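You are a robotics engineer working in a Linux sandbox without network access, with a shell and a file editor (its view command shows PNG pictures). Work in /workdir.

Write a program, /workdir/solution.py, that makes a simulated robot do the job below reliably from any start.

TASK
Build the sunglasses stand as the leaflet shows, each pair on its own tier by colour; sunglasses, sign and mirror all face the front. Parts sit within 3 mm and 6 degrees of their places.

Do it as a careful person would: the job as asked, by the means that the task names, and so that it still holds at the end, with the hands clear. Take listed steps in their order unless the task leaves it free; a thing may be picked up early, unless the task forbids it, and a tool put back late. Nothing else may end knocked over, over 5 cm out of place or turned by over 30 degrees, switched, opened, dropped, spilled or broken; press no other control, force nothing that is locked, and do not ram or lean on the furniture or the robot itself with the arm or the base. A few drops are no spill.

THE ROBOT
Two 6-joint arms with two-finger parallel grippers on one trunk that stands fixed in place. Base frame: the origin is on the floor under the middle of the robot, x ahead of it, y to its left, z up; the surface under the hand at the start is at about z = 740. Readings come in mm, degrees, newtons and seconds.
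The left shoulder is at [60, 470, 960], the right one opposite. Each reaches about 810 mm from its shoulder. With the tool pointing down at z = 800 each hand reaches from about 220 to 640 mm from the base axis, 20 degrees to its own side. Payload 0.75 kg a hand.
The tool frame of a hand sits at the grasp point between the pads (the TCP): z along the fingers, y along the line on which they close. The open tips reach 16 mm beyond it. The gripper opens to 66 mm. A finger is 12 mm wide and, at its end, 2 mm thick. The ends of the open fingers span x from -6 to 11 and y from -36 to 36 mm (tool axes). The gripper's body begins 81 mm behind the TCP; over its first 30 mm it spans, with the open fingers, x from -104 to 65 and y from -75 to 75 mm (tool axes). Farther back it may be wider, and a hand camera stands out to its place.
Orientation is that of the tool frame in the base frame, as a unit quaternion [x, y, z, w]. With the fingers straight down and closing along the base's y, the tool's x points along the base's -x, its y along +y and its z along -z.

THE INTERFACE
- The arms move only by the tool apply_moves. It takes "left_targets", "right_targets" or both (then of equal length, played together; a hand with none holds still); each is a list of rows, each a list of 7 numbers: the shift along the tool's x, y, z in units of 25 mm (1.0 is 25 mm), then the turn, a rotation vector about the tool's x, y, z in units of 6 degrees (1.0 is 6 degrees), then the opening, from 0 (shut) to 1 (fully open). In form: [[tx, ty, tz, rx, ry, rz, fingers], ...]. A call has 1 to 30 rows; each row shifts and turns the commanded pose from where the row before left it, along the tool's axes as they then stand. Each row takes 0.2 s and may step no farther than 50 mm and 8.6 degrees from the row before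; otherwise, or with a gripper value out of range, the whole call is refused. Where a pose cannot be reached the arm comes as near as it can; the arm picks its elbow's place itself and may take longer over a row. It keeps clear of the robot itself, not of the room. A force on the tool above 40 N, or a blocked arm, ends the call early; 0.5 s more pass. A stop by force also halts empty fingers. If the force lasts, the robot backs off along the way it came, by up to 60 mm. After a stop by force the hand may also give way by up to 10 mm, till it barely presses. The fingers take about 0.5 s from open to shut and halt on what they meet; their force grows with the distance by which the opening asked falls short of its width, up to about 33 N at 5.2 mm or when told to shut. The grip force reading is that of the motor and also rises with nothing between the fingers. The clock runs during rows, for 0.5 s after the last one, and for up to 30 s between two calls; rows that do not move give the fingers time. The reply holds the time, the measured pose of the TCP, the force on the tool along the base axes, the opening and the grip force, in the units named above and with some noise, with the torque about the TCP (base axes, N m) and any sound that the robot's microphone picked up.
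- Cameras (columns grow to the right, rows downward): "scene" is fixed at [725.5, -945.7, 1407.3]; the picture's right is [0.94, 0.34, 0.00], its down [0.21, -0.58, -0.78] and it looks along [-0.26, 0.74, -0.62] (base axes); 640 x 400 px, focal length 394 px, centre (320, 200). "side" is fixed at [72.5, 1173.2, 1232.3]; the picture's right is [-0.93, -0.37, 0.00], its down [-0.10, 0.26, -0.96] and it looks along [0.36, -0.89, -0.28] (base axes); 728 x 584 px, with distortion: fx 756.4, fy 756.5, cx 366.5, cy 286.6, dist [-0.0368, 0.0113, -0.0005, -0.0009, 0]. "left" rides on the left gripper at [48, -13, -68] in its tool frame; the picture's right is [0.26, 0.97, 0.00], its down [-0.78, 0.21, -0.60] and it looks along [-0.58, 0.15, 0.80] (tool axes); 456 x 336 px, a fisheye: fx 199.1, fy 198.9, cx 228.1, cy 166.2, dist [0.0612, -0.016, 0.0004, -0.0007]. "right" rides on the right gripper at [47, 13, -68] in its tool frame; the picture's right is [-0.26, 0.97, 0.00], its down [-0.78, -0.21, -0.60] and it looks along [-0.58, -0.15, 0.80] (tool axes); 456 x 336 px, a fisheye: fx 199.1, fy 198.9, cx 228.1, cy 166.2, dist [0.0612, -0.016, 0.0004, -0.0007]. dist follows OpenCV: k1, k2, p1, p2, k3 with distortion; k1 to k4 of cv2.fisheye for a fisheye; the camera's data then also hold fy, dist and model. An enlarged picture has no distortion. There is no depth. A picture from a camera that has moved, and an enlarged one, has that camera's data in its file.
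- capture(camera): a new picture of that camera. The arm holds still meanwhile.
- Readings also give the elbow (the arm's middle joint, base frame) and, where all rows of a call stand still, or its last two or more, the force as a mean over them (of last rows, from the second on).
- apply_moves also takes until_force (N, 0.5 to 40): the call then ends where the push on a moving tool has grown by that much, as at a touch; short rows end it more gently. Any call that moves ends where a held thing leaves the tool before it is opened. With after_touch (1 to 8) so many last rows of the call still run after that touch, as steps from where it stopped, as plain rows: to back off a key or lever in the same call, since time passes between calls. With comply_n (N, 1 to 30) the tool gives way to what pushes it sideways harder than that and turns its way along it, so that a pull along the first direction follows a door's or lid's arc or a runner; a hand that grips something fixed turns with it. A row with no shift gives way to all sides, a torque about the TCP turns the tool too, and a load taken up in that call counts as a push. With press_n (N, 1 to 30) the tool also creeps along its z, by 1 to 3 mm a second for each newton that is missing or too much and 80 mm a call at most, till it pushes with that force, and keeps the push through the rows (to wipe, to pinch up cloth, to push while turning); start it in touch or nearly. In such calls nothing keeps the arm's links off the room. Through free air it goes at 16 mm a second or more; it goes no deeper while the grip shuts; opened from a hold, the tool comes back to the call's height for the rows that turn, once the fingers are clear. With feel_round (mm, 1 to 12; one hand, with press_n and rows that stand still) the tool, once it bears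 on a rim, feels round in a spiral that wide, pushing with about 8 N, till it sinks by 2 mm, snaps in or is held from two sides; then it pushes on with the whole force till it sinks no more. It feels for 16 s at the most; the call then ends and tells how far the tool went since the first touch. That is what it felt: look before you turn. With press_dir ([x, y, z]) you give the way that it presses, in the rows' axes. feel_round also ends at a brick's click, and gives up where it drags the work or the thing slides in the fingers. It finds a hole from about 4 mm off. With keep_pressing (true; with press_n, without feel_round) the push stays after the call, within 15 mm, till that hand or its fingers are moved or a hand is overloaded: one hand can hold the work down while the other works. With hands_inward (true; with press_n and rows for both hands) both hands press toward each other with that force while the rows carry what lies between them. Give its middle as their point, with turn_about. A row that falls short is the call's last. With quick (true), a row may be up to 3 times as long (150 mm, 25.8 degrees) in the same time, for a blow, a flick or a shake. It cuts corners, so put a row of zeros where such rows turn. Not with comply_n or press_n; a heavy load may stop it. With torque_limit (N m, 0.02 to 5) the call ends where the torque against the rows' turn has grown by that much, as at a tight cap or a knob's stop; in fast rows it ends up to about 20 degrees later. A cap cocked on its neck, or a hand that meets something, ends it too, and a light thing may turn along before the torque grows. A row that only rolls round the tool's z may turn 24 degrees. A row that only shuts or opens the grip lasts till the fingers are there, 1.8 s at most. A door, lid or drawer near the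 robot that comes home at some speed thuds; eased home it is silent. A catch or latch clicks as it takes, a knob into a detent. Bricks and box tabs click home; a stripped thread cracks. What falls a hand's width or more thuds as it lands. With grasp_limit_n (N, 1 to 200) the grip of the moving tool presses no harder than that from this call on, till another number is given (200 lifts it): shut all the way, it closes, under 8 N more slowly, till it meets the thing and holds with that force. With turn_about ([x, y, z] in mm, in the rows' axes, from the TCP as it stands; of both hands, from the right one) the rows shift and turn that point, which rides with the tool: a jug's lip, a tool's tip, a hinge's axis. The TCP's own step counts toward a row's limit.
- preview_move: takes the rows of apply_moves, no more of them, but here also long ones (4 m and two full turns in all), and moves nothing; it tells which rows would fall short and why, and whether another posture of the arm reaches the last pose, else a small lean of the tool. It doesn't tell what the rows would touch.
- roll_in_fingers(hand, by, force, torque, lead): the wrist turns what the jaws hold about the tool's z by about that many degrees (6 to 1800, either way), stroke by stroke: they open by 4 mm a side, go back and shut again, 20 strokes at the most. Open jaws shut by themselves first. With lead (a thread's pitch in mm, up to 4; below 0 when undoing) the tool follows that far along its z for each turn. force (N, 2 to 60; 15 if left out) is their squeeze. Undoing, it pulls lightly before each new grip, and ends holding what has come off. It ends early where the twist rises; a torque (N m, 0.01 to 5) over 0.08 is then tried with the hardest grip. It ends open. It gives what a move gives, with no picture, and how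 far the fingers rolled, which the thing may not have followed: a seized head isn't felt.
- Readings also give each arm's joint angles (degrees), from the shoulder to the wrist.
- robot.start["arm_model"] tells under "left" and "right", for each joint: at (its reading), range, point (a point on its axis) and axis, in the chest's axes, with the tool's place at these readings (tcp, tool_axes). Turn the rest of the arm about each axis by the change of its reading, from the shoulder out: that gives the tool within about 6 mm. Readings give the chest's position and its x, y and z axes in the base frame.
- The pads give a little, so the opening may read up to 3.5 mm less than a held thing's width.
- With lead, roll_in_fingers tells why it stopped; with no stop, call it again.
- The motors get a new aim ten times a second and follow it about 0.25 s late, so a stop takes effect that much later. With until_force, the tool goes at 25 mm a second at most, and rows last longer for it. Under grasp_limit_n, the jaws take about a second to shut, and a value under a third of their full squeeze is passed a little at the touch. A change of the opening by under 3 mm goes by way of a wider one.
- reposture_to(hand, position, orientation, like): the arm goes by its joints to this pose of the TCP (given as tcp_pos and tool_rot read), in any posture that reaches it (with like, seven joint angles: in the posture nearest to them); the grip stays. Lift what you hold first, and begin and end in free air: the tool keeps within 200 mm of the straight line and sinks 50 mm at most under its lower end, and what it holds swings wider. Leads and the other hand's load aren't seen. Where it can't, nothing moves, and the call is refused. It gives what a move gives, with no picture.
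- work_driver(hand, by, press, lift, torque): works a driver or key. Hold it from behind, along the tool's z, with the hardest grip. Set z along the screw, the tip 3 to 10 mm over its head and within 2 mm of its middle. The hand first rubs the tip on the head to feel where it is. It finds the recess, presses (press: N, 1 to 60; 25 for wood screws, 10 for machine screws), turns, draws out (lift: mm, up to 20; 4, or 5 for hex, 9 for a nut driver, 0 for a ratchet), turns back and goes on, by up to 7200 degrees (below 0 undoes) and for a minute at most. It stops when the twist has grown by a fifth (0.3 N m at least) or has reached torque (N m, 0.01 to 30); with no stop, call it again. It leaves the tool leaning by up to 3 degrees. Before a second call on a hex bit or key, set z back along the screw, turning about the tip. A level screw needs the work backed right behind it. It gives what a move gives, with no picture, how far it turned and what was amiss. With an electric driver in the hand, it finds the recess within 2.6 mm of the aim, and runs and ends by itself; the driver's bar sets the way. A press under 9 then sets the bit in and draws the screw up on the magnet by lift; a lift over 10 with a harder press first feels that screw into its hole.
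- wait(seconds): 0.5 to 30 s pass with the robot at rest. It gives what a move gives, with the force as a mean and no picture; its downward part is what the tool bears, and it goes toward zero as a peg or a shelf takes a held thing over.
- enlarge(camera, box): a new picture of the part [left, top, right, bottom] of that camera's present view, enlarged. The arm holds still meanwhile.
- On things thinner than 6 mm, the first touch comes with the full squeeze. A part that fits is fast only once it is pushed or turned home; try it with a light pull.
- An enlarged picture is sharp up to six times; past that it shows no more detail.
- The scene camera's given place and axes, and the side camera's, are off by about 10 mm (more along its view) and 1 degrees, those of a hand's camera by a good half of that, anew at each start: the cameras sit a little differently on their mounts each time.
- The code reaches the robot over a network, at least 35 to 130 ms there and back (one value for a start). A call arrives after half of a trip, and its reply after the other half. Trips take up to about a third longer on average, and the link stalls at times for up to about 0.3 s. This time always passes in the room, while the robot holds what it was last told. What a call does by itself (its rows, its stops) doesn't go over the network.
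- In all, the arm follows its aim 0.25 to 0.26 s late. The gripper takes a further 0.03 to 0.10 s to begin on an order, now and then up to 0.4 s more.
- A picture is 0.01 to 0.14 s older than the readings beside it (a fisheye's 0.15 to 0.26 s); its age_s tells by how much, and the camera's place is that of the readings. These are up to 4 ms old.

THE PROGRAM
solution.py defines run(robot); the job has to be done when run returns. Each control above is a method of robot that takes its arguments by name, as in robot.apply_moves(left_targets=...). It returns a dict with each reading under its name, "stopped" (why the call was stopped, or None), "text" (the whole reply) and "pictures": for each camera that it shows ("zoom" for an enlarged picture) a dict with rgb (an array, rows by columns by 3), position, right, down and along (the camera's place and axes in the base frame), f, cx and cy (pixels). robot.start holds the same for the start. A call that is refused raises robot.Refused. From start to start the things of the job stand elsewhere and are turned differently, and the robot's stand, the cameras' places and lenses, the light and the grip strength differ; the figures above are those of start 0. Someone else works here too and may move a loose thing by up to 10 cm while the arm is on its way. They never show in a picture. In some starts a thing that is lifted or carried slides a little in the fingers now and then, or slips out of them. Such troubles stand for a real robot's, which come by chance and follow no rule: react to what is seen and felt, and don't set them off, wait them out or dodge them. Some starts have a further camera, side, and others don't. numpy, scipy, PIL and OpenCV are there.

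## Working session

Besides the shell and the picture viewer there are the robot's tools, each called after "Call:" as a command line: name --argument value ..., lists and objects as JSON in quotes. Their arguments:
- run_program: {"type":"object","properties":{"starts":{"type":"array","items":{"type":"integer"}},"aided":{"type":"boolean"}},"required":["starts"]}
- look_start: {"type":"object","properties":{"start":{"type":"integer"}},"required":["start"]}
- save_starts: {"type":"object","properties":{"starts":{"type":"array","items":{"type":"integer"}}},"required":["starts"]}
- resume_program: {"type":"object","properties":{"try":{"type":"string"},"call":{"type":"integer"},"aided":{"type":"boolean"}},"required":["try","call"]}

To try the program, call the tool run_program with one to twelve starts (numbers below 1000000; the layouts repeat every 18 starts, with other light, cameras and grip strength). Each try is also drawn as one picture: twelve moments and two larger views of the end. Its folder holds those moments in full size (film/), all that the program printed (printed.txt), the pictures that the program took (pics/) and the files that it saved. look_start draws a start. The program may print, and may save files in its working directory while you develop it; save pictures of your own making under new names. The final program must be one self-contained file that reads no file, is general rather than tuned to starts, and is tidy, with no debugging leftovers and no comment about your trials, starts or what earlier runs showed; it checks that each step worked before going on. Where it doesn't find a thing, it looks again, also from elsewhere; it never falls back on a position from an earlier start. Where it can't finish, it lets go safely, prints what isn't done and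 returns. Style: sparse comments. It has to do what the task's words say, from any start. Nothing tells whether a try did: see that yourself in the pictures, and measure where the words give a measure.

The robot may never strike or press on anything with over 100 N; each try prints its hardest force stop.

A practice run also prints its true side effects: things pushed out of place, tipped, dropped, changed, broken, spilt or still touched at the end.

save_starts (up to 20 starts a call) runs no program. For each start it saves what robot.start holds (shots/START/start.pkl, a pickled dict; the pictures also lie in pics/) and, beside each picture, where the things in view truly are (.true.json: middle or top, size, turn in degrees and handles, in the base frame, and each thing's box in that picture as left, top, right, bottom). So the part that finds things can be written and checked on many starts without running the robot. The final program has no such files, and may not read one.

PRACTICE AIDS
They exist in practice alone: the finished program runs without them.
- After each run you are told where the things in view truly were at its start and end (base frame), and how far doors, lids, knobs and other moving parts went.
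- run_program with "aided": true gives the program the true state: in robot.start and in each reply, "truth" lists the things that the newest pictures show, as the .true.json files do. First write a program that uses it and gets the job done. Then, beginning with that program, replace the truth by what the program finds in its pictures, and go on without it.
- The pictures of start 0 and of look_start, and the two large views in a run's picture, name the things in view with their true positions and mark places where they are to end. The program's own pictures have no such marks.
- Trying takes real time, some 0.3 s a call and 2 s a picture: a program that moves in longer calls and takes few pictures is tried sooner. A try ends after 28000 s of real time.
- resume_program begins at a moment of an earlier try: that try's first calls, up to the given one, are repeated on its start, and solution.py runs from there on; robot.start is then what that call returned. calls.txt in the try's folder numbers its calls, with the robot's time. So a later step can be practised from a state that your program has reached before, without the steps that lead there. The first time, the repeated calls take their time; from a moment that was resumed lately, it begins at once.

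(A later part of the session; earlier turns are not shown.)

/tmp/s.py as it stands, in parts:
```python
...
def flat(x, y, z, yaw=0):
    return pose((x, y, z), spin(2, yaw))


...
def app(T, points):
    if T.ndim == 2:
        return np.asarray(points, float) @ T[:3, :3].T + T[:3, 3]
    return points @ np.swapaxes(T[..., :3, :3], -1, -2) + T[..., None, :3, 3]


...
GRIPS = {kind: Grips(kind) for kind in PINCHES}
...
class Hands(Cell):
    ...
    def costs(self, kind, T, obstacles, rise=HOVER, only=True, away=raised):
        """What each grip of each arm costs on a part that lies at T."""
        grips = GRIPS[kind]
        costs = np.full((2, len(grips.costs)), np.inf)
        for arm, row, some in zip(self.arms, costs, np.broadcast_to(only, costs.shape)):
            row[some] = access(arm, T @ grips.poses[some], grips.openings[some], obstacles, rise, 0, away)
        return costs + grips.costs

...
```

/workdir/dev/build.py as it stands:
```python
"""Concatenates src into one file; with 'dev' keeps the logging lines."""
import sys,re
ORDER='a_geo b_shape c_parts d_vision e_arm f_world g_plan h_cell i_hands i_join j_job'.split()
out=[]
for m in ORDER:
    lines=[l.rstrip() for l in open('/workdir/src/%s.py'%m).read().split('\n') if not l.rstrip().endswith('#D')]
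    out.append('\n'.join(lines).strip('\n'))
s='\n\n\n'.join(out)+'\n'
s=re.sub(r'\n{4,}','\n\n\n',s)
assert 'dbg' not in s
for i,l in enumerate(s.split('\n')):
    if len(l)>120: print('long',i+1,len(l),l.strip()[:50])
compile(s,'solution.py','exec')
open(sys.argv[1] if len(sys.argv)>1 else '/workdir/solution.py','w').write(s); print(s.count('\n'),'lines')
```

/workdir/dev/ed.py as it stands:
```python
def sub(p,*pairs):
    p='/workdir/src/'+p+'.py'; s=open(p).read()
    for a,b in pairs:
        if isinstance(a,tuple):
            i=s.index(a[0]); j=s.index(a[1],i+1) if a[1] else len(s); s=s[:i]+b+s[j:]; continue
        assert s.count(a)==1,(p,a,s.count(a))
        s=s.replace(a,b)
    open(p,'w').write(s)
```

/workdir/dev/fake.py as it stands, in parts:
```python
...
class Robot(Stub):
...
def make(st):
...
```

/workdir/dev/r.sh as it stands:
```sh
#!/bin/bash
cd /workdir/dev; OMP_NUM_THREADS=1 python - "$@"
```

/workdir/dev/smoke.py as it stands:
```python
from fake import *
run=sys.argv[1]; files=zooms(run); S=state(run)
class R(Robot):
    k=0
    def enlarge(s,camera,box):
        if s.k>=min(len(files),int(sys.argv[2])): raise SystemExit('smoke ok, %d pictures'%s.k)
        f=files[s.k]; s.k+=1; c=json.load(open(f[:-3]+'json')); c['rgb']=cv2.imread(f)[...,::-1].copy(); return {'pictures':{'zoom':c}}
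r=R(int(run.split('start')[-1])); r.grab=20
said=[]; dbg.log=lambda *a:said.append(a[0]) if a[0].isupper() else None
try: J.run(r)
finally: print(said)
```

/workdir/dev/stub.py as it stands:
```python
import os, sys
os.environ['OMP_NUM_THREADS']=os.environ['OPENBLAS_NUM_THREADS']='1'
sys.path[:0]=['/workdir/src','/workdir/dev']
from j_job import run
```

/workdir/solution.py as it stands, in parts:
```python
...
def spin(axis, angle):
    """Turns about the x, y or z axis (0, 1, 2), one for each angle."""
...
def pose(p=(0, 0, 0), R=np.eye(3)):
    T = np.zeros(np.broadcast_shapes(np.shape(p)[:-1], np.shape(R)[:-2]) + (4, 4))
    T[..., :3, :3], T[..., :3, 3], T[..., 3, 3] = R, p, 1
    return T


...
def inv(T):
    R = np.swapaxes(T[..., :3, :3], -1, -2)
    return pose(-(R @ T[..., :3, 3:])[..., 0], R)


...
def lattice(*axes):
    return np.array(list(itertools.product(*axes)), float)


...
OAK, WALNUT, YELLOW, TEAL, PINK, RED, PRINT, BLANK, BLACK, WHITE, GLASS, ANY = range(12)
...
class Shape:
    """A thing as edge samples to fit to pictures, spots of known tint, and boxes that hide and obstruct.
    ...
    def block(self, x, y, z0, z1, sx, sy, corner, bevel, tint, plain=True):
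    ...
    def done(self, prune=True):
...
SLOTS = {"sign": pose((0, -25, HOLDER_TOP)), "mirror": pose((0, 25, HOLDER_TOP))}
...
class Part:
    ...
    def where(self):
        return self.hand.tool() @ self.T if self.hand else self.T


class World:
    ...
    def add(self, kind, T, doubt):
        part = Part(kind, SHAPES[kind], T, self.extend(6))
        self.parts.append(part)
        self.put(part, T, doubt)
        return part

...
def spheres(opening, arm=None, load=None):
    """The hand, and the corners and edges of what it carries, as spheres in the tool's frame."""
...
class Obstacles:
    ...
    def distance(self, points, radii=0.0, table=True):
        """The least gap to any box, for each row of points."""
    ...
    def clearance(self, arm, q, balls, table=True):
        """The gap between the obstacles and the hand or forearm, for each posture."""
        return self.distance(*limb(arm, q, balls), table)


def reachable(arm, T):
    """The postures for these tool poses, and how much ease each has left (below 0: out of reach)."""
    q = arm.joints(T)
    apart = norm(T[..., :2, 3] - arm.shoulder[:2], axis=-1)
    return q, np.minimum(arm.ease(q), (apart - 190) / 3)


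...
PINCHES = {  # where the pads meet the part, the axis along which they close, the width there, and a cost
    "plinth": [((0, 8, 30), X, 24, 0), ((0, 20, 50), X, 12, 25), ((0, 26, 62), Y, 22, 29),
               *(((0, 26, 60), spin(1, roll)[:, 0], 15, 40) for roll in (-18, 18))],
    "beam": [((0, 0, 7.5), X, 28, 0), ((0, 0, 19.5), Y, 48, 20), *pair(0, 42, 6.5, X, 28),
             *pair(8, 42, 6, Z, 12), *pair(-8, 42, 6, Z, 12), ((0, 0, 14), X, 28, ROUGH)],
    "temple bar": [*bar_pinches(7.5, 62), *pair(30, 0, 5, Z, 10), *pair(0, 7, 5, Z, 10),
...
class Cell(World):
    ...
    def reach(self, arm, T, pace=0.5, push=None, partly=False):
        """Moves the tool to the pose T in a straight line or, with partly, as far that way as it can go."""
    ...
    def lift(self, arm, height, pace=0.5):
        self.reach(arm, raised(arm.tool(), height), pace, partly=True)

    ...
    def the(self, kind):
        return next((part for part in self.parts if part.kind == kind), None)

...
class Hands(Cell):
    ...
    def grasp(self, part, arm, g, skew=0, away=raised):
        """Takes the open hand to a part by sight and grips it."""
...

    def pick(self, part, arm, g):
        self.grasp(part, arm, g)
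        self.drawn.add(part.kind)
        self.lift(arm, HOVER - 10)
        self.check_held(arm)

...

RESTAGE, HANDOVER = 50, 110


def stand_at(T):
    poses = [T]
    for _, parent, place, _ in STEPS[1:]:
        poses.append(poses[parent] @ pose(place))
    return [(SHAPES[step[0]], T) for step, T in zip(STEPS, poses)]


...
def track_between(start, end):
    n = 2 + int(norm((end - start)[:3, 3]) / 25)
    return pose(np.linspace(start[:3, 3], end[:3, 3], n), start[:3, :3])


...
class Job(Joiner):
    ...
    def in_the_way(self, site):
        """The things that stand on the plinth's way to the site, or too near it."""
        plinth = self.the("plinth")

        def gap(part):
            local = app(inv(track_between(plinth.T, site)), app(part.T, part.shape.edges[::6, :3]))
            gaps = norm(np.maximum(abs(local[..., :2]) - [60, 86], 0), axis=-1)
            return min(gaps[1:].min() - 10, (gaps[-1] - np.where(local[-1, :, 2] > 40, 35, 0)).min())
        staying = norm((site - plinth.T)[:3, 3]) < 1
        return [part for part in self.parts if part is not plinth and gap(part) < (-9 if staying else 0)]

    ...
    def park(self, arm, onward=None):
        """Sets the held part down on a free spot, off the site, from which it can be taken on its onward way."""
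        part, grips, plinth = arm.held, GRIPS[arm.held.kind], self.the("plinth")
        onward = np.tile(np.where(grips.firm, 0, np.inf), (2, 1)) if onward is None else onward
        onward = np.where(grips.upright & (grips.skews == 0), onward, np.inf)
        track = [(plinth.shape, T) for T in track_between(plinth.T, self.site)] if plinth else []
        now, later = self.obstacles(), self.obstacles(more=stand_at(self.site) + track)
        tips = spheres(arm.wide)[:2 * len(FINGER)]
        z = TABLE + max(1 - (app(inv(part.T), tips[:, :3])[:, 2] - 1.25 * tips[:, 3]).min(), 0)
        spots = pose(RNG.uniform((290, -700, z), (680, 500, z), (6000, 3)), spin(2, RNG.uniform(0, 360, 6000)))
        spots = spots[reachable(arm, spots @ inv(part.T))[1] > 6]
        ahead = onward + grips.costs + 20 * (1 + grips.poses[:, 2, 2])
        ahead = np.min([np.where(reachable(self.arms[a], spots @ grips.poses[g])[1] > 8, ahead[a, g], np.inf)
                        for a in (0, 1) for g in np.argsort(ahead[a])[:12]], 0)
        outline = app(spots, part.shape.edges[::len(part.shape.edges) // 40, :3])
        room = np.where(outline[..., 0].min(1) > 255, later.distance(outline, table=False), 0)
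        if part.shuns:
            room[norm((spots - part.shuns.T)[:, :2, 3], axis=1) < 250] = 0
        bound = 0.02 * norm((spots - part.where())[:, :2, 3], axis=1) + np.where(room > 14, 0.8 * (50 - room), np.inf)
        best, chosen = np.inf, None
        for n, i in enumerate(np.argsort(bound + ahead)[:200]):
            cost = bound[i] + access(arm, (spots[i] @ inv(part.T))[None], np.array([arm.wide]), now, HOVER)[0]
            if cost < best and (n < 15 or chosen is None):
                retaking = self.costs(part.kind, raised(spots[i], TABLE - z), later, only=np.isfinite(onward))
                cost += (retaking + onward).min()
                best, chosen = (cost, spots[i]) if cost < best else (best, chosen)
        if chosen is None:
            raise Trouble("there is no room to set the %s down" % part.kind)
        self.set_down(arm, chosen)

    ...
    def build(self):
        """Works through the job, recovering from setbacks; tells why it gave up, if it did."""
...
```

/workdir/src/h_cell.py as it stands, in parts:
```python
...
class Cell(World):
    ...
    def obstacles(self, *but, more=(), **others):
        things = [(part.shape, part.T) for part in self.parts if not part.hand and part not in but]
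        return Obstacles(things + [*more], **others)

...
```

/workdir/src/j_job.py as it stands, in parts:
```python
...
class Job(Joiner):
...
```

View /workdir/v/m.jpg

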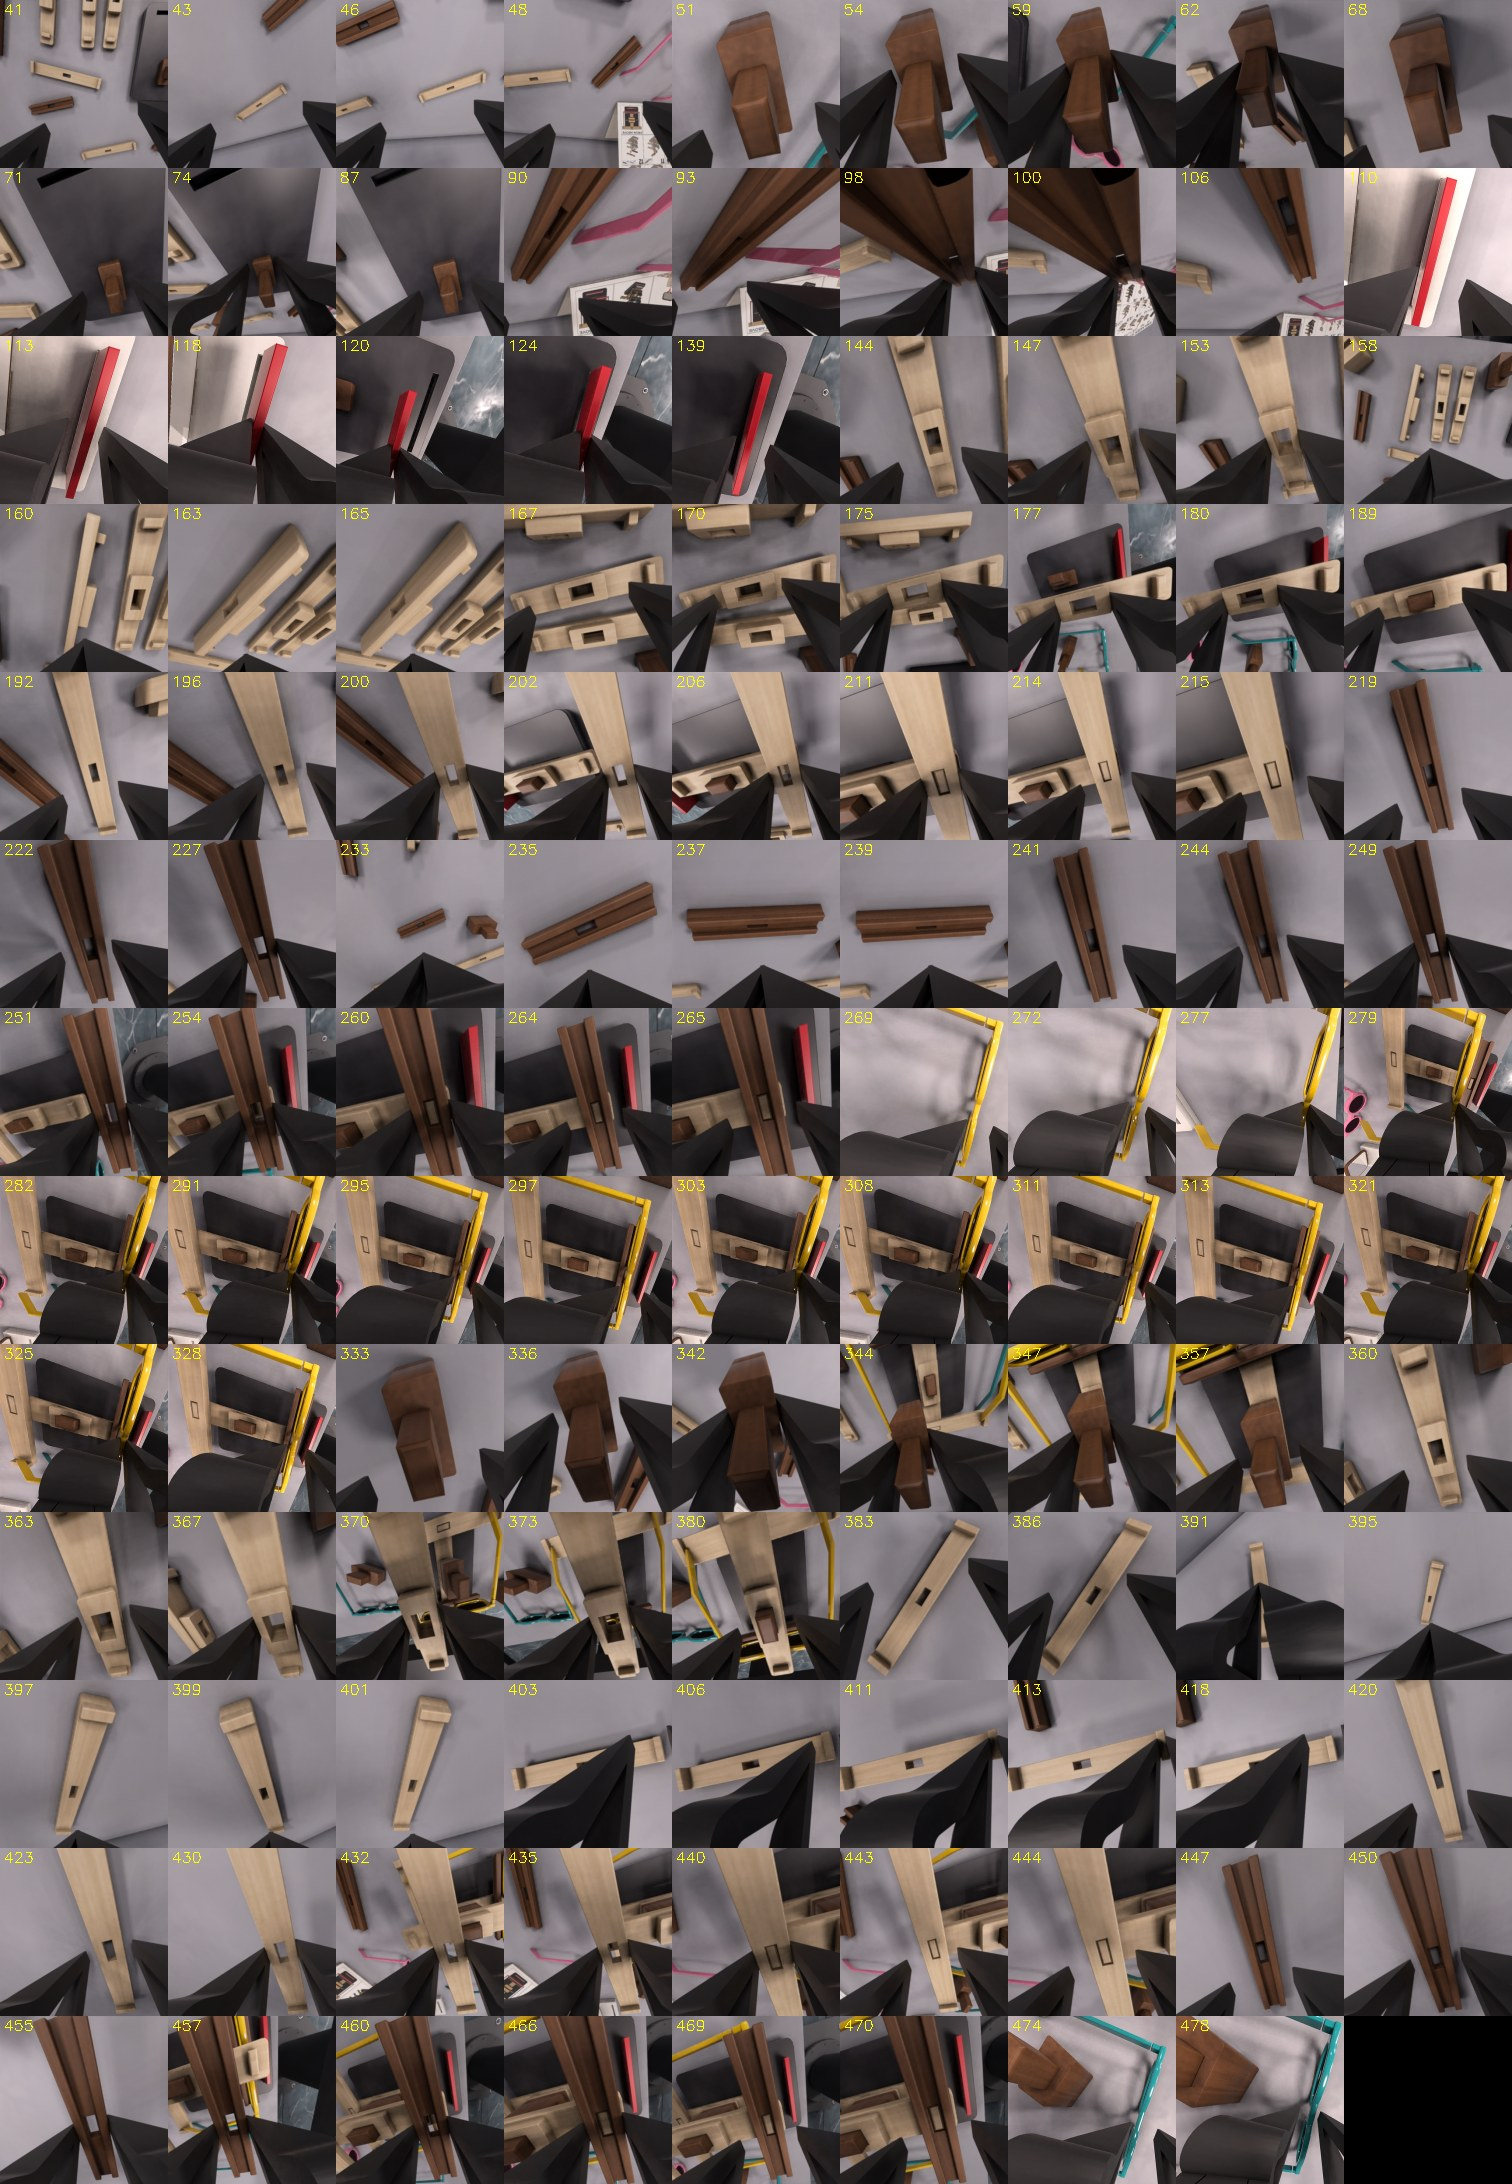

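```bash
cd /workdir; cat dev/fake.py; dev/r.sh <<'EOF'
from fake import *
r=Robot(185%18); job=J.Job(r)
for T in (J.flat(769,-526,740,-30),J.flat(756,-525,740,-71)):
    g=J.GRIPS['temple bar']; c=job.costs('temple bar',T,job.obstacles())
    o=np.argsort(c[0])[:8]
    for i in o: print(c[0,i].round(), J.app(g.poses[i],J.PINCH), g.skews[i], g.upright[i], g.firm[i], np.degrees(np.arccos(-g.poses[i][2,2])).round())
    print()
EOF
```

```text
from off import *
import j_job as J, e_arm, traceback
e_arm.FRICTION[:]=0; e_arm.GIVE[:]=0; e_arm.DRAG[:]=0; e_arm.Arm.anchor=lambda s:None
NAME={'stand plinth':'plinth','tier beam':'beam','stand post':'post'}
class Robot(Stub):
    def __init__(s,st):
        super().__init__(st); s.T={n:pose(s.start[n+'_tcp_pos'],Rotation.from_quat(s.start[n+'_tool_rot']).as_matrix()) for n in('left','right')}; s.t=0; s.grab=0
    def apply_moves(s,left_targets=None,right_targets=None,**o):
        n='left' if left_targets else 'right'; rows=left_targets or right_targets; s.t+=.2*len(rows)+.7
        for r in rows: s.T[n]=s.T[n]@nudge(np.array(r[:6])*[25,25,25,6,6,6])
        return {n+'_tcp_pos':s.T[n][:3,3],n+'_tool_rot':Rotation.from_matrix(s.T[n][:3,:3]).as_quat(),n+'_grip_width':r[6]*66 or s.grab,n+'_force':[0,0,0],'stopped':None,'text':''}
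class Fake(J.Job):
    def look(s,arm,points,*first): arm.robot.t+=1.5; return list(first)
    def find_missing(s): pass
    def close_on(s,part,arm,g,*a):
        arm.robot.grab=J.GRIPS[part.kind].widths[g]-1; s.n+=1; G=J.GRIPS[part.kind].poses[g]; part.score=.6; s.note.append('%s%s%d%s'%(dbg.short(part.kind)[:2],arm.name[0].upper(),round(np.degrees(np.arctan2(G[2,0],-G[2,2]))),'s'*int(J.GRIPS[part.kind].skews[g]!=0))); return super().close_on(part,arm,g,*a)
    def set_down(s,*a): s.note[-1]='('+s.note[-1]+')'; return super().set_down(*a)
    def hand_over(s,*a): s.note.append('PASS'); return super().hand_over(*a)
    def tenon_shows(s,*a): return True
    def recover(s): raise KeyError
    def survey(s): s.surveyed=True
EXTRA=pickle.load(open('/workdir/dev/extra.pkl','rb')) if os.path.exists('/workdir/dev/extra.pkl') else {}
def make(st):
    W=Fake(Robot(st)); W.n=0; W.note=[]
    for t in truth(st):
        k=NAME.get(t['name'],t['name'])
        if 'sungl' in k: k={762:'yellow',761:'teal',763:'pink'}[round(t['centre'][2])]+' sunglasses'
        W.add(k,flat(*t['centre'][:2],TABLE,t['yaw']),on_table(1,1))
    for k,T in EXTRA[st%18].items(): W.add(k,T,on_table(1,1))
    if st>=18:
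        r=np.random.default_rng(st); M=pose((r.uniform(-10,10),r.uniform(-30,30),0))@about([450,0,0],r.uniform(-4,4))
        for p in W.parts: p.T=M@p.T
        for a in W.arms: a.cal[OFFSET]=r.normal(size=6)*[1,.8,1,2,1.2,2]
        for p in r.permutation([p for p in W.parts if p.kind not in('leaflet','holder','sign','mirror') and 'sungl' not in p.kind]):
            for _ in range(3):
                T=p.T@flat(0,0,0,r.uniform(0,360) if p.kind!='plinth' else 90*r.integers(4)+r.uniform(-10,10)); pts=app(T,p.shape.edges[::5,:3])
                if W.obstacles(p).distance(pts[None],table=False)[0]>12 and pts[:,0].min()>245: p.T=T; break
    return W
if __name__=='__main__':
    v=len(sys.argv)>2; SAID=[]; J.print=lambda *a:SAID.append(str(a[-1]))
    if not v: dbg.log=lambda *a:None
    for st in eval(sys.argv[1]):
        if st%18 not in EXTRA: continue
        W=make(st); t=time.time(); err=''
        try: err=W.build() or ''
        except (Trouble,KeyError) as e: err="FAIL "+SAID[-1]
        print(st,'cpu %.0f robot %.0f picks %d'%(time.time()-t,W.arms[0].robot.t,W.n),W.site is not None and W.site[:2,3].round(),err,' '.join(W.note),flush=True)
44.0 [-30.    0.    7.5] 0 True False 45.0
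46.0 [-30.    0.    7.5] 0 True False 36.0
46.0 [-62.    0.    7.5] 0 True False 36.0
48.0 [-62.    0.    7.5] 0 True False 45.0
48.0 [-30.    0.    7.5] 0 True False 45.0
49.0 [-62.    0.    7.5] 0 True False 27.0
50.0 [-62.    0.    7.5] 0 True False 36.0
51.0 [-30.    0.    7.5] 0 True False 36.0

83.0 [0.  0.  7.5] 44 True False 45.0
87.0 [0.  0.  7.5] 35 True False 45.0
87.0 [-0.   0.   7.5] 44 True False 45.0
97.0 [-0.  -0.   7.5] 44 True False 36.0
106.0 [-30.   -0.    7.5] 35 True False 45.0
109.0 [-62.   -0.    7.5] 35 True False 45.0
109.0 [-0.  -0.   7.5] 35 True False 45.0
110.0 [-62.    0.    7.5] 35 True False 36.0
```

```bash
cd /workdir; cp solution.py dev/solution_032.py; cp -r src bak_ctx10a; dev/r.sh <<'EOF'
from ed import sub
sub('j_job',
('''RESTAGE, HANDOVER = 50, 110
''','''RESTAGE, HANDOVER = 50, 110
OVERHANG = Shape().block(0, 30.5, 0, 60, 166, 145, 1, 1, ANY).done()  # where the tiers stand over the table
'''),
('''        """The things that stand on the plinth's way to the site, or too near it."""
        plinth = self.the("plinth")

        def gap(part):
            local = app(inv(track_between(plinth.T, site)), app(part.T, part.shape.edges[::6, :3]))
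            gaps = norm(np.maximum(abs(local[..., :2]) - [60, 86], 0), axis=-1)
            return min(gaps[1:].min() - 10, (gaps[-1] - np.where(local[-1, :, 2] > 40, 35, 0)).min())
''','''        """The things that stand on the plinth's way to the site, too near it, or where the tiers will hang over."""
        plinth = self.the("plinth")

        def gap(part):
            local = app(inv(track_between(plinth.T, site)), app(part.T, part.shape.edges[::6, :3]))
            gaps = norm(np.maximum(abs(local[..., :2]) - [60, 86], 0), axis=-1)
            under = norm(np.maximum(abs(local[-1] - OVERHANG.centre) - OVERHANG.halves[0], 0), axis=-1).min()
            return min(gaps[1:].min() - 10, (gaps[-1] - np.where(local[-1, :, 2] > 40, 35, 0)).min(),
                       under - 18 * (part.kind in PINCHES))
'''),
('''more=stand_at(self.site) + track)''','''more=[*stand_at(self.site), (OVERHANG, self.site), *track])'''))
sub('i_hands',
('''    def pick(self, part, arm, g):
        self.grasp(part, arm, g)
        self.drawn.add(part.kind)
''','''    def draw_out(self, arm):
        """Takes the part just gripped sideways from under whatever it would catch on when lifted."""
        part, tool = arm.held, arm.tool()
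        points, obstacles = app(part.where(), part.shape.edges[::3, :3]), self.obstacles(self.the("holder"))

        def gap(*shifts):
            return obstacles.distance(points + np.array(shifts)[:, None], table=False).min()

        def cost(shift):
            rising = gap(*(shift + np.outer(range(10, 91, 8), Z)))
            return norm(shift) + 12 * max(min(beside - 1, 5) - min(rising, gap(shift / 2 + 3 * Z)), 0)
        beside = gap(3 * Z)
        shifts = np.array([far * spin(2, way)[:, 0] for far, way in lattice((0, 15, 30, 45), range(0, 360, 30))])[11:]
        q, ease = reachable(arm, pose(shifts + 3 * Z) @ tool)
        free = (ease > -2) & (obstacles.clearance(arm, q, spheres(arm.width, arm), False) > 4)
        if part.kind not in SLOTS and cost(shifts[0]) > 15 and free.any() and norm(shift := min(shifts[free], key=cost)):
            dbg.log("DRAW", part.kind, shift, cost(shifts[0]), cost(shift))  #D
            self.lift(arm, 3, 0.3)
            self.reach(arm, pose(shift + 3 * Z) @ tool, 0.3)

    def pick(self, part, arm, g):
        self.grasp(part, arm, g)
        self.drawn.add(part.kind)
        self.draw_out(arm)
'''))
EOF
cat dev/fk.sh; cd dev; cat > /tmp/t.py <<'EOF'
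from fake import *
dbg.log=lambda *a: print(*a) if a[0] in('DRAW','SITE','PARK') else None
J.Job.cut_off=lambda s:[]
if sys.argv[1]=='nofix': J.OVERHANG.halves[0]=[1,1,1]
W=make(9)
print(W.build(), W.note)
EOF
cp /tmp/t.py tt.py; OMP_NUM_THREADS=1 python tt.py nofix & OMP_NUM_THREADS=1 python tt.py fix > /tmp/o2; wait; cat /tmp/o2
```

```text
#!/bin/bash
cd /workdir/dev; export OMP_NUM_THREADS=1
python fake.py "list($1)[0::2]" > /tmp/f0.txt 2>&1 & python fake.py "list($1)[1::2]" > /tmp/f1.txt 2>&1; wait
cat /tmp/f0.txt /tmp/f1.txt | sort -n | awk -v w=${2:-90} '/FAIL|Error|File/{print substr($0,1,330);next}{print substr($0,1,w)}'
SITE [577. 121.] -5.0 510.8583234721287
PARK temple bar [432.58 -40.64] 65
PARK temple bar [417.14 -19.57] 40
PARK temple bar [435.97 -18.07] 42
PARK grooved bar [454.85 -45.62] 44
DRAW pink sunglasses [ 0. 15.  0.] 114.35888671875 19.68694496154785
PARK cap [ 291.16 -152.28] 21
 ['siL36', 'beL18', '(tbR0)', 'tbL-18', 'gbL18', 'yeL27', 'poL27', 'beL-36', '(tbR0)', 'tbL18', 'gbL45', 'teL27', 'poL18', 'beL-54', '(tbR45)', 'tbL18', '(gbR45s)', 'gbL36', 'piL36', 'poL36', '(caR0)', 'caL45', 'miL54']
SITE [577. 121.] -5.0 570.8583234721286
PARK grooved bar [336.3  106.01] 7
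PARK pink sunglasses [462.35 295.65] 26
PARK temple bar [380.91 -41.1 ] 62
PARK temple bar [421.57 -21.26] 41
PARK temple bar [436.93 -30.76] 42
PARK grooved bar [444.17 -39.29] 44
PARK cap [ 364.86 -142.15] 21
 ['(gbL0)', '(piL0)', 'siL36', 'beL18', '(tbR0)', 'tbL9', 'gbL18', 'yeL27', 'poL27', 'beL-36', '(tbR0)', 'tbL18', 'gbL45', 'teL27', 'poL18', 'beL-54', '(tbR45)', 'tbL18', '(gbR45s)', 'gbL36', 'piL45', 'poL36', '(caR0)', 'caL45', 'miL54']
```

```bash
cd /workdir; python dev/build.py /tmp/s.py; cp dev/stub.py solution.py; cd dev; OMP_NUM_THREADS=1 python smoke.py 030_start160 25
```

```text
long 1591 121 if part.kind not in SLOTS and cost(shifts[0]) > 15
2332 lines
['MOUNT', 'MOUNT']
smoke ok, 25 pictures
```

Call:
run_program --starts '[185,187,181,189,190,191,192,193]'

```text
start 185: the program ran to its end; ended at 674 s after 461 calls; force stops 0; side effects: none; picture: runs/033_start185/film.png
truly, at the start (base frame, mm): stand plinth middle [452.0, -144.0, 777.0], turned -87.0 degrees; tier beam middle [361.0, -264.0, 752.0], turned -91.0 degrees; grooved bar middle [406.0, -506.0, 747.0], turned 164.0 degrees; temple bar middle [498.0, -359.0, 748.0], turned 81.0 degrees; show sunglasses middle [301.0, 279.0, 762.0], turned -112.0 degrees; stand post middle [399.0, 79.0, 786.0], turned 148.0 degrees; tier beam middle [362.0, -313.0, 752.0], turned -90.0 degrees; grooved bar middle [630.0, -65.0, 747.0], turned -27.0 degrees; temple bar middle [700.0, -233.0, 748.0], turned 110.0 degrees; show sunglasses middle [314.0, 106.0, 761.0], turned -93.0 degrees; stand post middle [349.0, -20.0, 786.0], turned 127.0 degrees; tier beam middle [361.0, -391.0, 752.0], turned -98.0 degrees; grooved bar middle [573.0, -402.0, 747.0], turned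 106.0 degrees; temple bar middle [756.0, -525.0, 748.0], turned -71.0 degrees; show sunglasses middle [548.0, 73.0, 763.0], turned -110.0 degrees; stand post middle [292.0, -211.0, 786.0], turned 94.0 degrees
truly, at the end (base frame, mm): stand plinth middle [348.0, -79.0, 777.0], turned -89.0 degrees; tier beam middle [374.0, -78.0, 866.0], turned -89.0 degrees; grooved bar middle [310.0, -79.0, 873.0], turned -89.0 degrees; temple bar middle [439.0, -78.0, 796.0], turned -90.0 degrees; show sunglasses middle [310.0, -80.0, 820.0], turned -89.0 degrees; stand post middle [399.0, 79.0, 786.0], turned 148.0 degrees; tier beam middle [374.0, -79.0, 945.0], turned -89.0 degrees; grooved bar middle [630.0, -65.0, 747.0], turned -27.0 degrees; temple bar middle [439.0, -78.0, 951.0], turned 91.0 degrees; show sunglasses middle [310.0, -78.0, 897.0], turned -89.0 degrees; stand post middle [374.0, -79.0, 924.0], turned 91.0 degrees; tier beam middle [374.0, -79.0, 788.0], turned 91.0 degrees; grooved bar middle [309.0, -79.0, 795.0], turned -89.0 degrees; temple bar middle [439.0, -77.0, 874.0], turned -89.0 degrees; show sunglasses middle [545.0, 373.0, 763.0], turned 0.0 degrees; stand post middle [374.0, -79.0, 846.0], turned 91.0 degrees
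Setback: the right arm was stopped
Setback: the grooved bar is out of reach
Setback: the grooved bar is out of reach
Setback: the grooved bar is out of reach
Setback: the grooved bar is out of reach
Setback: the grooved bar is out of reach
Setback: the grooved bar is out of reach
Setback: the grooved bar is out of reach
Setback: the grooved bar is out of reach
Setback: the grooved bar is out of reach
Not done: the grooved bar is out of reach. Still to fit: grooved bar, pink sunglasses, post, cap, mirror.

start 187: the program ran to its end; ended at 1266 s after 815 calls; force stops 0; side effects: none; picture: runs/033_start187/film.png
truly, at the start (base frame, mm): stand plinth middle [631.0, -99.0, 777.0], turned 0.0 degrees; tier beam middle [372.0, -220.0, 752.0], turned 117.0 degrees; grooved bar middle [505.0, -247.0, 747.0], turned -95.0 degrees; temple bar middle [474.0, -511.0, 748.0], turned -86.0 degrees; show sunglasses middle [316.0, 268.0, 762.0], turned -91.0 degrees; stand post middle [386.0, -18.0, 786.0], turned -110.0 degrees; tier beam middle [373.0, -322.0, 752.0], turned -91.0 degrees; grooved bar middle [680.0, -246.0, 747.0], turned 167.0 degrees; temple bar middle [545.0, -482.0, 748.0], turned -84.0 degrees; show sunglasses middle [290.0, 37.0, 761.0], turned -95.0 degrees; stand post middle [315.0, -115.0, 786.0], turned -159.0 degrees; tier beam middle [371.0, -382.0, 752.0], turned -100.0 degrees; grooved bar middle [732.0, -401.0, 747.0], turned 123.0 degrees; temple bar middle [593.0, -470.0, 748.0], turned -90.0 degrees; show sunglasses middle [441.0, 94.0, 763.0], turned -78.0 degrees; stand post middle [518.0, -110.0, 786.0], turned -57.0 degrees
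truly, at the end (base frame, mm): stand plinth middle [328.0, -39.0, 777.0], turned -2.0 degrees; tier beam middle [329.0, -13.0, 788.0], turned 177.0 degrees; grooved bar middle [326.0, -78.0, 795.0], turned 177.0 degrees; temple bar middle [332.0, 52.0, 796.0], turned 177.0 degrees; show sunglasses middle [325.0, -79.0, 820.0], turned -2.0 degrees; stand post middle [329.0, -13.0, 1002.0], turned -2.0 degrees; tier beam middle [329.0, -13.0, 944.0], turned 179.0 degrees; grooved bar middle [328.0, -78.0, 873.0], turned -2.0 degrees; temple bar middle [330.0, 52.0, 952.0], turned 179.0 degrees; show sunglasses middle [328.0, -79.0, 897.0], turned -2.0 degrees; stand post middle [329.0, -13.0, 924.0], turned -1.0 degrees; tier beam middle [329.0, -13.0, 866.0], turned -1.0 degrees; grooved bar middle [328.0, -78.0, 951.0], turned -2.0 degrees; temple bar middle [330.0, 52.0, 874.0], turned -1.0 degrees; show sunglasses middle [327.0, -77.0, 977.0], turned -1.0 degrees; stand post middle [329.0, -13.0, 846.0], turned -2.0 degrees

start 181: the program ran to its end; ended at 997 s after 662 calls; force stops 0; side effects: none; picture: runs/033_start181/film.png
truly, at the start (base frame, mm): stand plinth middle [457.0, -35.0, 777.0], turned -68.0 degrees; tier beam middle [362.0, -155.0, 752.0], turned -90.0 degrees; grooved bar middle [639.0, -50.0, 747.0], turned 102.0 degrees; temple bar middle [485.0, -416.0, 748.0], turned -87.0 degrees; show sunglasses middle [395.0, 404.0, 762.0], turned -99.0 degrees; stand post middle [347.0, 148.0, 786.0], turned 27.0 degrees; tier beam middle [346.0, -204.0, 752.0], turned -92.0 degrees; grooved bar middle [611.0, -197.0, 747.0], turned -65.0 degrees; temple bar middle [543.0, -392.0, 748.0], turned -83.0 degrees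; show sunglasses middle [293.0, 115.0, 761.0], turned -82.0 degrees; stand post middle [292.0, -48.0, 786.0], turned 99.0 degrees; tier beam middle [352.0, -417.0, 752.0], turned 19.0 degrees; grooved bar middle [728.0, -383.0, 747.0], turned -138.0 degrees; temple bar middle [603.0, -357.0, 748.0], turned -85.0 degrees; show sunglasses middle [519.0, 185.0, 763.0], turned -113.0 degrees; stand post middle [414.0, -270.0, 786.0], turned 14.0 degrees
truly, at the end (base frame, mm): stand plinth middle [341.0, -76.0, 777.0], turned -70.0 degrees; tier beam middle [366.0, -66.0, 866.0], turned -71.0 degrees; grooved bar middle [305.0, -88.0, 951.0], turned -70.0 degrees; temple bar middle [428.0, -45.0, 874.0], turned 110.0 degrees; show sunglasses middle [305.0, -89.0, 820.0], turned -70.0 degrees; stand post middle [366.0, -66.0, 1002.0], turned 110.0 degrees; tier beam middle [366.0, -66.0, 944.0], turned -71.0 degrees; grooved bar middle [305.0, -88.0, 873.0], turned -70.0 degrees; temple bar middle [427.0, -44.0, 952.0], turned -70.0 degrees; show sunglasses middle [305.0, -89.0, 897.0], turned -70.0 degrees; stand post middle [366.0, -66.0, 924.0], turned 109.0 degrees; tier beam middle [365.0, -67.0, 788.0], turned -70.0 degrees; grooved bar middle [305.0, -89.0, 795.0], turned 110.0 degrees; temple bar middle [426.0, -45.0, 796.0], turned 110.0 degrees; show sunglasses middle [305.0, -87.0, 977.0], turned -70.0 degrees; stand post middle [366.0, -66.0, 846.0], turned -70.0 degrees
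Setback: the post does not show in the hand
Setback: the post does not show in the hand

start 189: the program ran to its end; ended at 1182 s after 695 calls; force stops 0; side effects: none; picture: runs/033_start189/film.png
truly, at the start (base frame, mm): stand plinth middle [577.0, 121.0, 777.0], turned -5.0 degrees; tier beam middle [353.0, -58.0, 752.0], turned -92.0 degrees; grooved bar middle [432.0, 80.0, 747.0], turned 1.0 degrees; temple bar middle [433.0, -279.0, 748.0], turned 123.0 degrees; show sunglasses middle [298.0, 454.0, 762.0], turned -87.0 degrees; stand post middle [404.0, 168.0, 786.0], turned -15.0 degrees; tier beam middle [366.0, -119.0, 752.0], turned -93.0 degrees; grooved bar middle [535.0, -68.0, 747.0], turned -57.0 degrees; temple bar middle [538.0, -395.0, 748.0], turned -2.0 degrees; show sunglasses middle [289.0, 288.0, 761.0], turned -101.0 degrees; stand post middle [607.0, 331.0, 786.0], turned 134.0 degrees; tier beam middle [362.0, -171.0, 752.0], turned -90.0 degrees; grooved bar middle [619.0, -71.0, 747.0], turned 90.0 degrees; temple bar middle [698.0, -133.0, 748.0], turned -114.0 degrees; show sunglasses middle [444.0, 289.0, 763.0], turned -89.0 degrees; stand post middle [318.0, 22.0, 786.0], turned -161.0 degrees
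truly, at the end (base frame, mm): stand plinth middle [577.0, 121.0, 777.0], turned -5.0 degrees; tier beam middle [579.0, 148.0, 788.0], turned -5.0 degrees; grooved bar middle [574.0, 83.0, 795.0], turned 175.0 degrees; temple bar middle [585.0, 212.0, 874.0], turned -5.0 degrees; show sunglasses middle [574.0, 83.0, 820.0], turned -5.0 degrees; stand post middle [579.0, 147.0, 846.0], turned -5.0 degrees; tier beam middle [580.0, 147.0, 866.0], turned -5.0 degrees; grooved bar middle [574.0, 83.0, 873.0], turned -5.0 degrees; temple bar middle [585.0, 212.0, 796.0], turned -5.0 degrees; show sunglasses middle [574.0, 83.0, 897.0], turned -5.0 degrees; stand post middle [579.0, 147.0, 924.0], turned 175.0 degrees; tier beam middle [579.0, 147.0, 944.0], turned -5.0 degrees; grooved bar middle [574.0, 83.0, 951.0], turned 176.0 degrees; temple bar middle [585.0, 212.0, 952.0], turned -5.0 degrees; show sunglasses middle [575.0, 83.0, 977.0], turned -4.0 degrees; stand post middle [579.0, 147.0, 1002.0], turned -5.0 degrees

start 190: the program ran to its end; ended at 1226 s after 734 calls; force stops 0; side effects: none; picture: runs/033_start190/film.png
truly, at the start (base frame, mm): stand plinth middle [446.0, -86.0, 777.0], turned 87.0 degrees; tier beam middle [322.0, -506.0, 752.0], turned 133.0 degrees; grooved bar middle [617.0, 12.0, 747.0], turned -88.0 degrees; temple bar middle [449.0, -490.0, 748.0], turned -79.0 degrees; show sunglasses middle [459.0, 312.0, 762.0], turned -119.0 degrees; stand post middle [519.0, 113.0, 786.0], turned 148.0 degrees; tier beam middle [354.0, -302.0, 752.0], turned -93.0 degrees; grooved bar middle [378.0, -217.0, 747.0], turned -151.0 degrees; temple bar middle [522.0, -430.0, 748.0], turned -99.0 degrees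; show sunglasses middle [307.0, 133.0, 761.0], turned -98.0 degrees; stand post middle [609.0, -156.0, 786.0], turned 87.0 degrees; tier beam middle [344.0, -360.0, 752.0], turned -82.0 degrees; grooved bar middle [535.0, -242.0, 747.0], turned 57.0 degrees; temple bar middle [733.0, -438.0, 748.0], turned 72.0 degrees; show sunglasses middle [446.0, 115.0, 763.0], turned -98.0 degrees; stand post middle [300.0, -138.0, 786.0], turned -74.0 degrees
truly, at the end (base frame, mm): stand plinth middle [446.0, -86.0, 777.0], turned 87.0 degrees; tier beam middle [420.0, -85.0, 944.0], turned -92.0 degrees; grooved bar middle [485.0, -87.0, 951.0], turned -93.0 degrees; temple bar middle [355.0, -81.0, 874.0], turned -92.0 degrees; show sunglasses middle [484.0, -90.0, 820.0], turned 86.0 degrees; stand post middle [421.0, -85.0, 1002.0], turned 87.0 degrees; tier beam middle [420.0, -85.0, 866.0], turned 87.0 degrees; grooved bar middle [485.0, -88.0, 873.0], turned -93.0 degrees; temple bar middle [355.0, -80.0, 796.0], turned -93.0 degrees; show sunglasses middle [485.0, -88.0, 897.0], turned 87.0 degrees; stand post middle [420.0, -85.0, 924.0], turned 87.0 degrees; tier beam middle [420.0, -85.0, 788.0], turned 86.0 degrees; grooved bar middle [485.0, -90.0, 795.0], turned 87.0 degrees; temple bar middle [355.0, -82.0, 952.0], turned 87.0 degrees; show sunglasses middle [485.0, -88.0, 977.0], turned 87.0 degrees; stand post middle [420.0, -85.0, 846.0], turned 87.0 degrees

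start 191: the program ran to its end; ended at 1221 s after 806 calls; force stops 0; side effects: none; picture: runs/033_start191/film.png
truly, at the start (base frame, mm): stand plinth middle [499.0, 6.0, 777.0], turned -5.0 degrees; tier beam middle [347.0, -131.0, 752.0], turned 95.0 degrees; grooved bar middle [507.0, -197.0, 747.0], turned -83.0 degrees; temple bar middle [666.0, -130.0, 748.0], turned 54.0 degrees; show sunglasses middle [358.0, 385.0, 762.0], turned -103.0 degrees; stand post middle [352.0, 83.0, 786.0], turned 33.0 degrees; tier beam middle [371.0, -211.0, 752.0], turned -90.0 degrees; grooved bar middle [740.0, -292.0, 747.0], turned -159.0 degrees; temple bar middle [533.0, -405.0, 748.0], turned -98.0 degrees; show sunglasses middle [344.0, 206.0, 761.0], turned -109.0 degrees; stand post middle [382.0, 14.0, 786.0], turned -33.0 degrees; tier beam middle [357.0, -265.0, 752.0], turned -92.0 degrees; grooved bar middle [329.0, -371.0, 747.0], turned 29.0 degrees; temple bar middle [750.0, -377.0, 748.0], turned -3.0 degrees; show sunglasses middle [499.0, 196.0, 763.0], turned -90.0 degrees; stand post middle [284.0, 45.0, 786.0], turned -11.0 degrees
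truly, at the end (base frame, mm): stand plinth middle [348.0, -20.0, 777.0], turned -6.0 degrees; tier beam middle [351.0, 6.0, 788.0], turned -5.0 degrees; grooved bar middle [345.0, -59.0, 795.0], turned 174.0 degrees; temple bar middle [358.0, 71.0, 952.0], turned 176.0 degrees; show sunglasses middle [346.0, -59.0, 820.0], turned -5.0 degrees; stand post middle [351.0, 5.0, 846.0], turned 175.0 degrees; tier beam middle [351.0, 6.0, 866.0], turned 175.0 degrees; grooved bar middle [346.0, -58.0, 951.0], turned 175.0 degrees; temple bar middle [357.0, 71.0, 796.0], turned 175.0 degrees; show sunglasses middle [347.0, -58.0, 897.0], turned -6.0 degrees; stand post middle [351.0, 6.0, 924.0], turned -5.0 degrees; tier beam middle [352.0, 6.0, 944.0], turned 175.0 degrees; grooved bar middle [345.0, -59.0, 873.0], turned 174.0 degrees; temple bar middle [357.0, 70.0, 874.0], turned -5.0 degrees; show sunglasses middle [346.0, -58.0, 977.0], turned -5.0 degrees; stand post middle [351.0, 6.0, 1002.0], turned 175.0 degrees

start 192: the program ran to its end; ended at 1139 s after 725 calls; force stops 0; side effects: none; picture: runs/033_start192/film.png
truly, at the start (base frame, mm): stand plinth middle [438.0, 26.0, 777.0], turned 86.0 degrees; tier beam middle [400.0, -105.0, 752.0], turned -109.0 degrees; grooved bar middle [557.0, -194.0, 747.0], turned 118.0 degrees; temple bar middle [485.0, -370.0, 748.0], turned -90.0 degrees; show sunglasses middle [299.0, 370.0, 762.0], turned -118.0 degrees; stand post middle [393.0, 344.0, 786.0], turned 103.0 degrees; tier beam middle [364.0, -203.0, 752.0], turned -80.0 degrees; grooved bar middle [689.0, -271.0, 747.0], turned -149.0 degrees; temple bar middle [549.0, -370.0, 748.0], turned -88.0 degrees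; show sunglasses middle [303.0, 149.0, 761.0], turned -83.0 degrees; stand post middle [578.0, -76.0, 786.0], turned -132.0 degrees; tier beam middle [343.0, -377.0, 752.0], turned 168.0 degrees; grooved bar middle [600.0, 65.0, 747.0], turned 46.0 degrees; temple bar middle [657.0, -406.0, 748.0], turned -45.0 degrees; show sunglasses middle [449.0, 186.0, 763.0], turned -90.0 degrees; stand post middle [281.0, -66.0, 786.0], turned 25.0 degrees
truly, at the end (base frame, mm): stand plinth middle [360.0, 53.0, 777.0], turned 87.0 degrees; tier beam middle [333.0, 54.0, 944.0], turned -92.0 degrees; grooved bar middle [399.0, 51.0, 795.0], turned 87.0 degrees; temple bar middle [269.0, 57.0, 796.0], turned 89.0 degrees; show sunglasses middle [399.0, 53.0, 820.0], turned 88.0 degrees; stand post middle [333.0, 54.0, 846.0], turned 87.0 degrees; tier beam middle [333.0, 54.0, 866.0], turned 88.0 degrees; grooved bar middle [398.0, 51.0, 873.0], turned -92.0 degrees; temple bar middle [269.0, 57.0, 874.0], turned -92.0 degrees; show sunglasses middle [397.0, 49.0, 897.0], turned 89.0 degrees; stand post middle [333.0, 54.0, 1002.0], turned -92.0 degrees; tier beam middle [334.0, 54.0, 788.0], turned -93.0 degrees; grooved bar middle [398.0, 51.0, 951.0], turned -92.0 degrees; temple bar middle [269.0, 57.0, 952.0], turned 88.0 degrees; show sunglasses middle [398.0, 50.0, 977.0], turned 88.0 degrees; stand post middle [333.0, 54.0, 924.0], turned -92.0 degrees
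Setback: the teal sunglasses does not show in the hand
Setback: the teal sunglasses does not show in the hand

start 193: the program ran to its end; ended at 997 s after 622 calls; force stops 0; side effects: none; picture: runs/033_start193/film.png
truly, at the start (base frame, mm): stand plinth middle [494.0, -28.0, 777.0], turned -2.0 degrees; tier beam middle [362.0, -163.0, 752.0], turned -86.0 degrees; grooved bar middle [688.0, -167.0, 747.0], turned -4.0 degrees; temple bar middle [468.0, -372.0, 748.0], turned -81.0 degrees; show sunglasses middle [359.0, 379.0, 762.0], turned -94.0 degrees; stand post middle [348.0, 187.0, 786.0], turned -98.0 degrees; tier beam middle [358.0, -234.0, 752.0], turned -86.0 degrees; grooved bar middle [412.0, -381.0, 747.0], turned -86.0 degrees; temple bar middle [543.0, -406.0, 748.0], turned -89.0 degrees; show sunglasses middle [281.0, 193.0, 761.0], turned -102.0 degrees; stand post middle [637.0, -60.0, 786.0], turned 47.0 degrees; tier beam middle [324.0, -364.0, 752.0], turned 151.0 degrees; grooved bar middle [518.0, -211.0, 747.0], turned -97.0 degrees; temple bar middle [709.0, -346.0, 748.0], turned 177.0 degrees; show sunglasses middle [460.0, 150.0, 763.0], turned -81.0 degrees; stand post middle [337.0, 1.0, 786.0], turned 174.0 degrees
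truly, at the end (base frame, mm): stand plinth middle [345.0, -34.0, 777.0], turned -4.0 degrees; tier beam middle [347.0, -7.0, 944.0], turned 176.0 degrees; grooved bar middle [343.0, -71.0, 951.0], turned -4.0 degrees; temple bar middle [351.0, 57.0, 874.0], turned 177.0 degrees; show sunglasses middle [344.0, -72.0, 820.0], turned -4.0 degrees; stand post middle [347.0, -7.0, 924.0], turned 176.0 degrees; tier beam middle [347.0, -8.0, 788.0], turned -3.0 degrees; grooved bar middle [344.0, -73.0, 795.0], turned 176.0 degrees; temple bar middle [351.0, 57.0, 796.0], turned 176.0 degrees; show sunglasses middle [344.0, -71.0, 897.0], turned -3.0 degrees; stand post middle [347.0, -7.0, 1002.0], turned -3.0 degrees; tier beam middle [347.0, -7.0, 866.0], turned -4.0 degrees; grooved bar middle [343.0, -72.0, 873.0], turned 177.0 degrees; temple bar middle [351.0, 58.0, 952.0], turned 177.0 degrees; show sunglasses middle [343.0, -70.0, 977.0], turned -3.0 degrees; stand post middle [347.0, -8.0, 846.0], turned -3.0 degrees
Setback: the sign does not show in the hand
Setback: the sign does not show in the other hand
```

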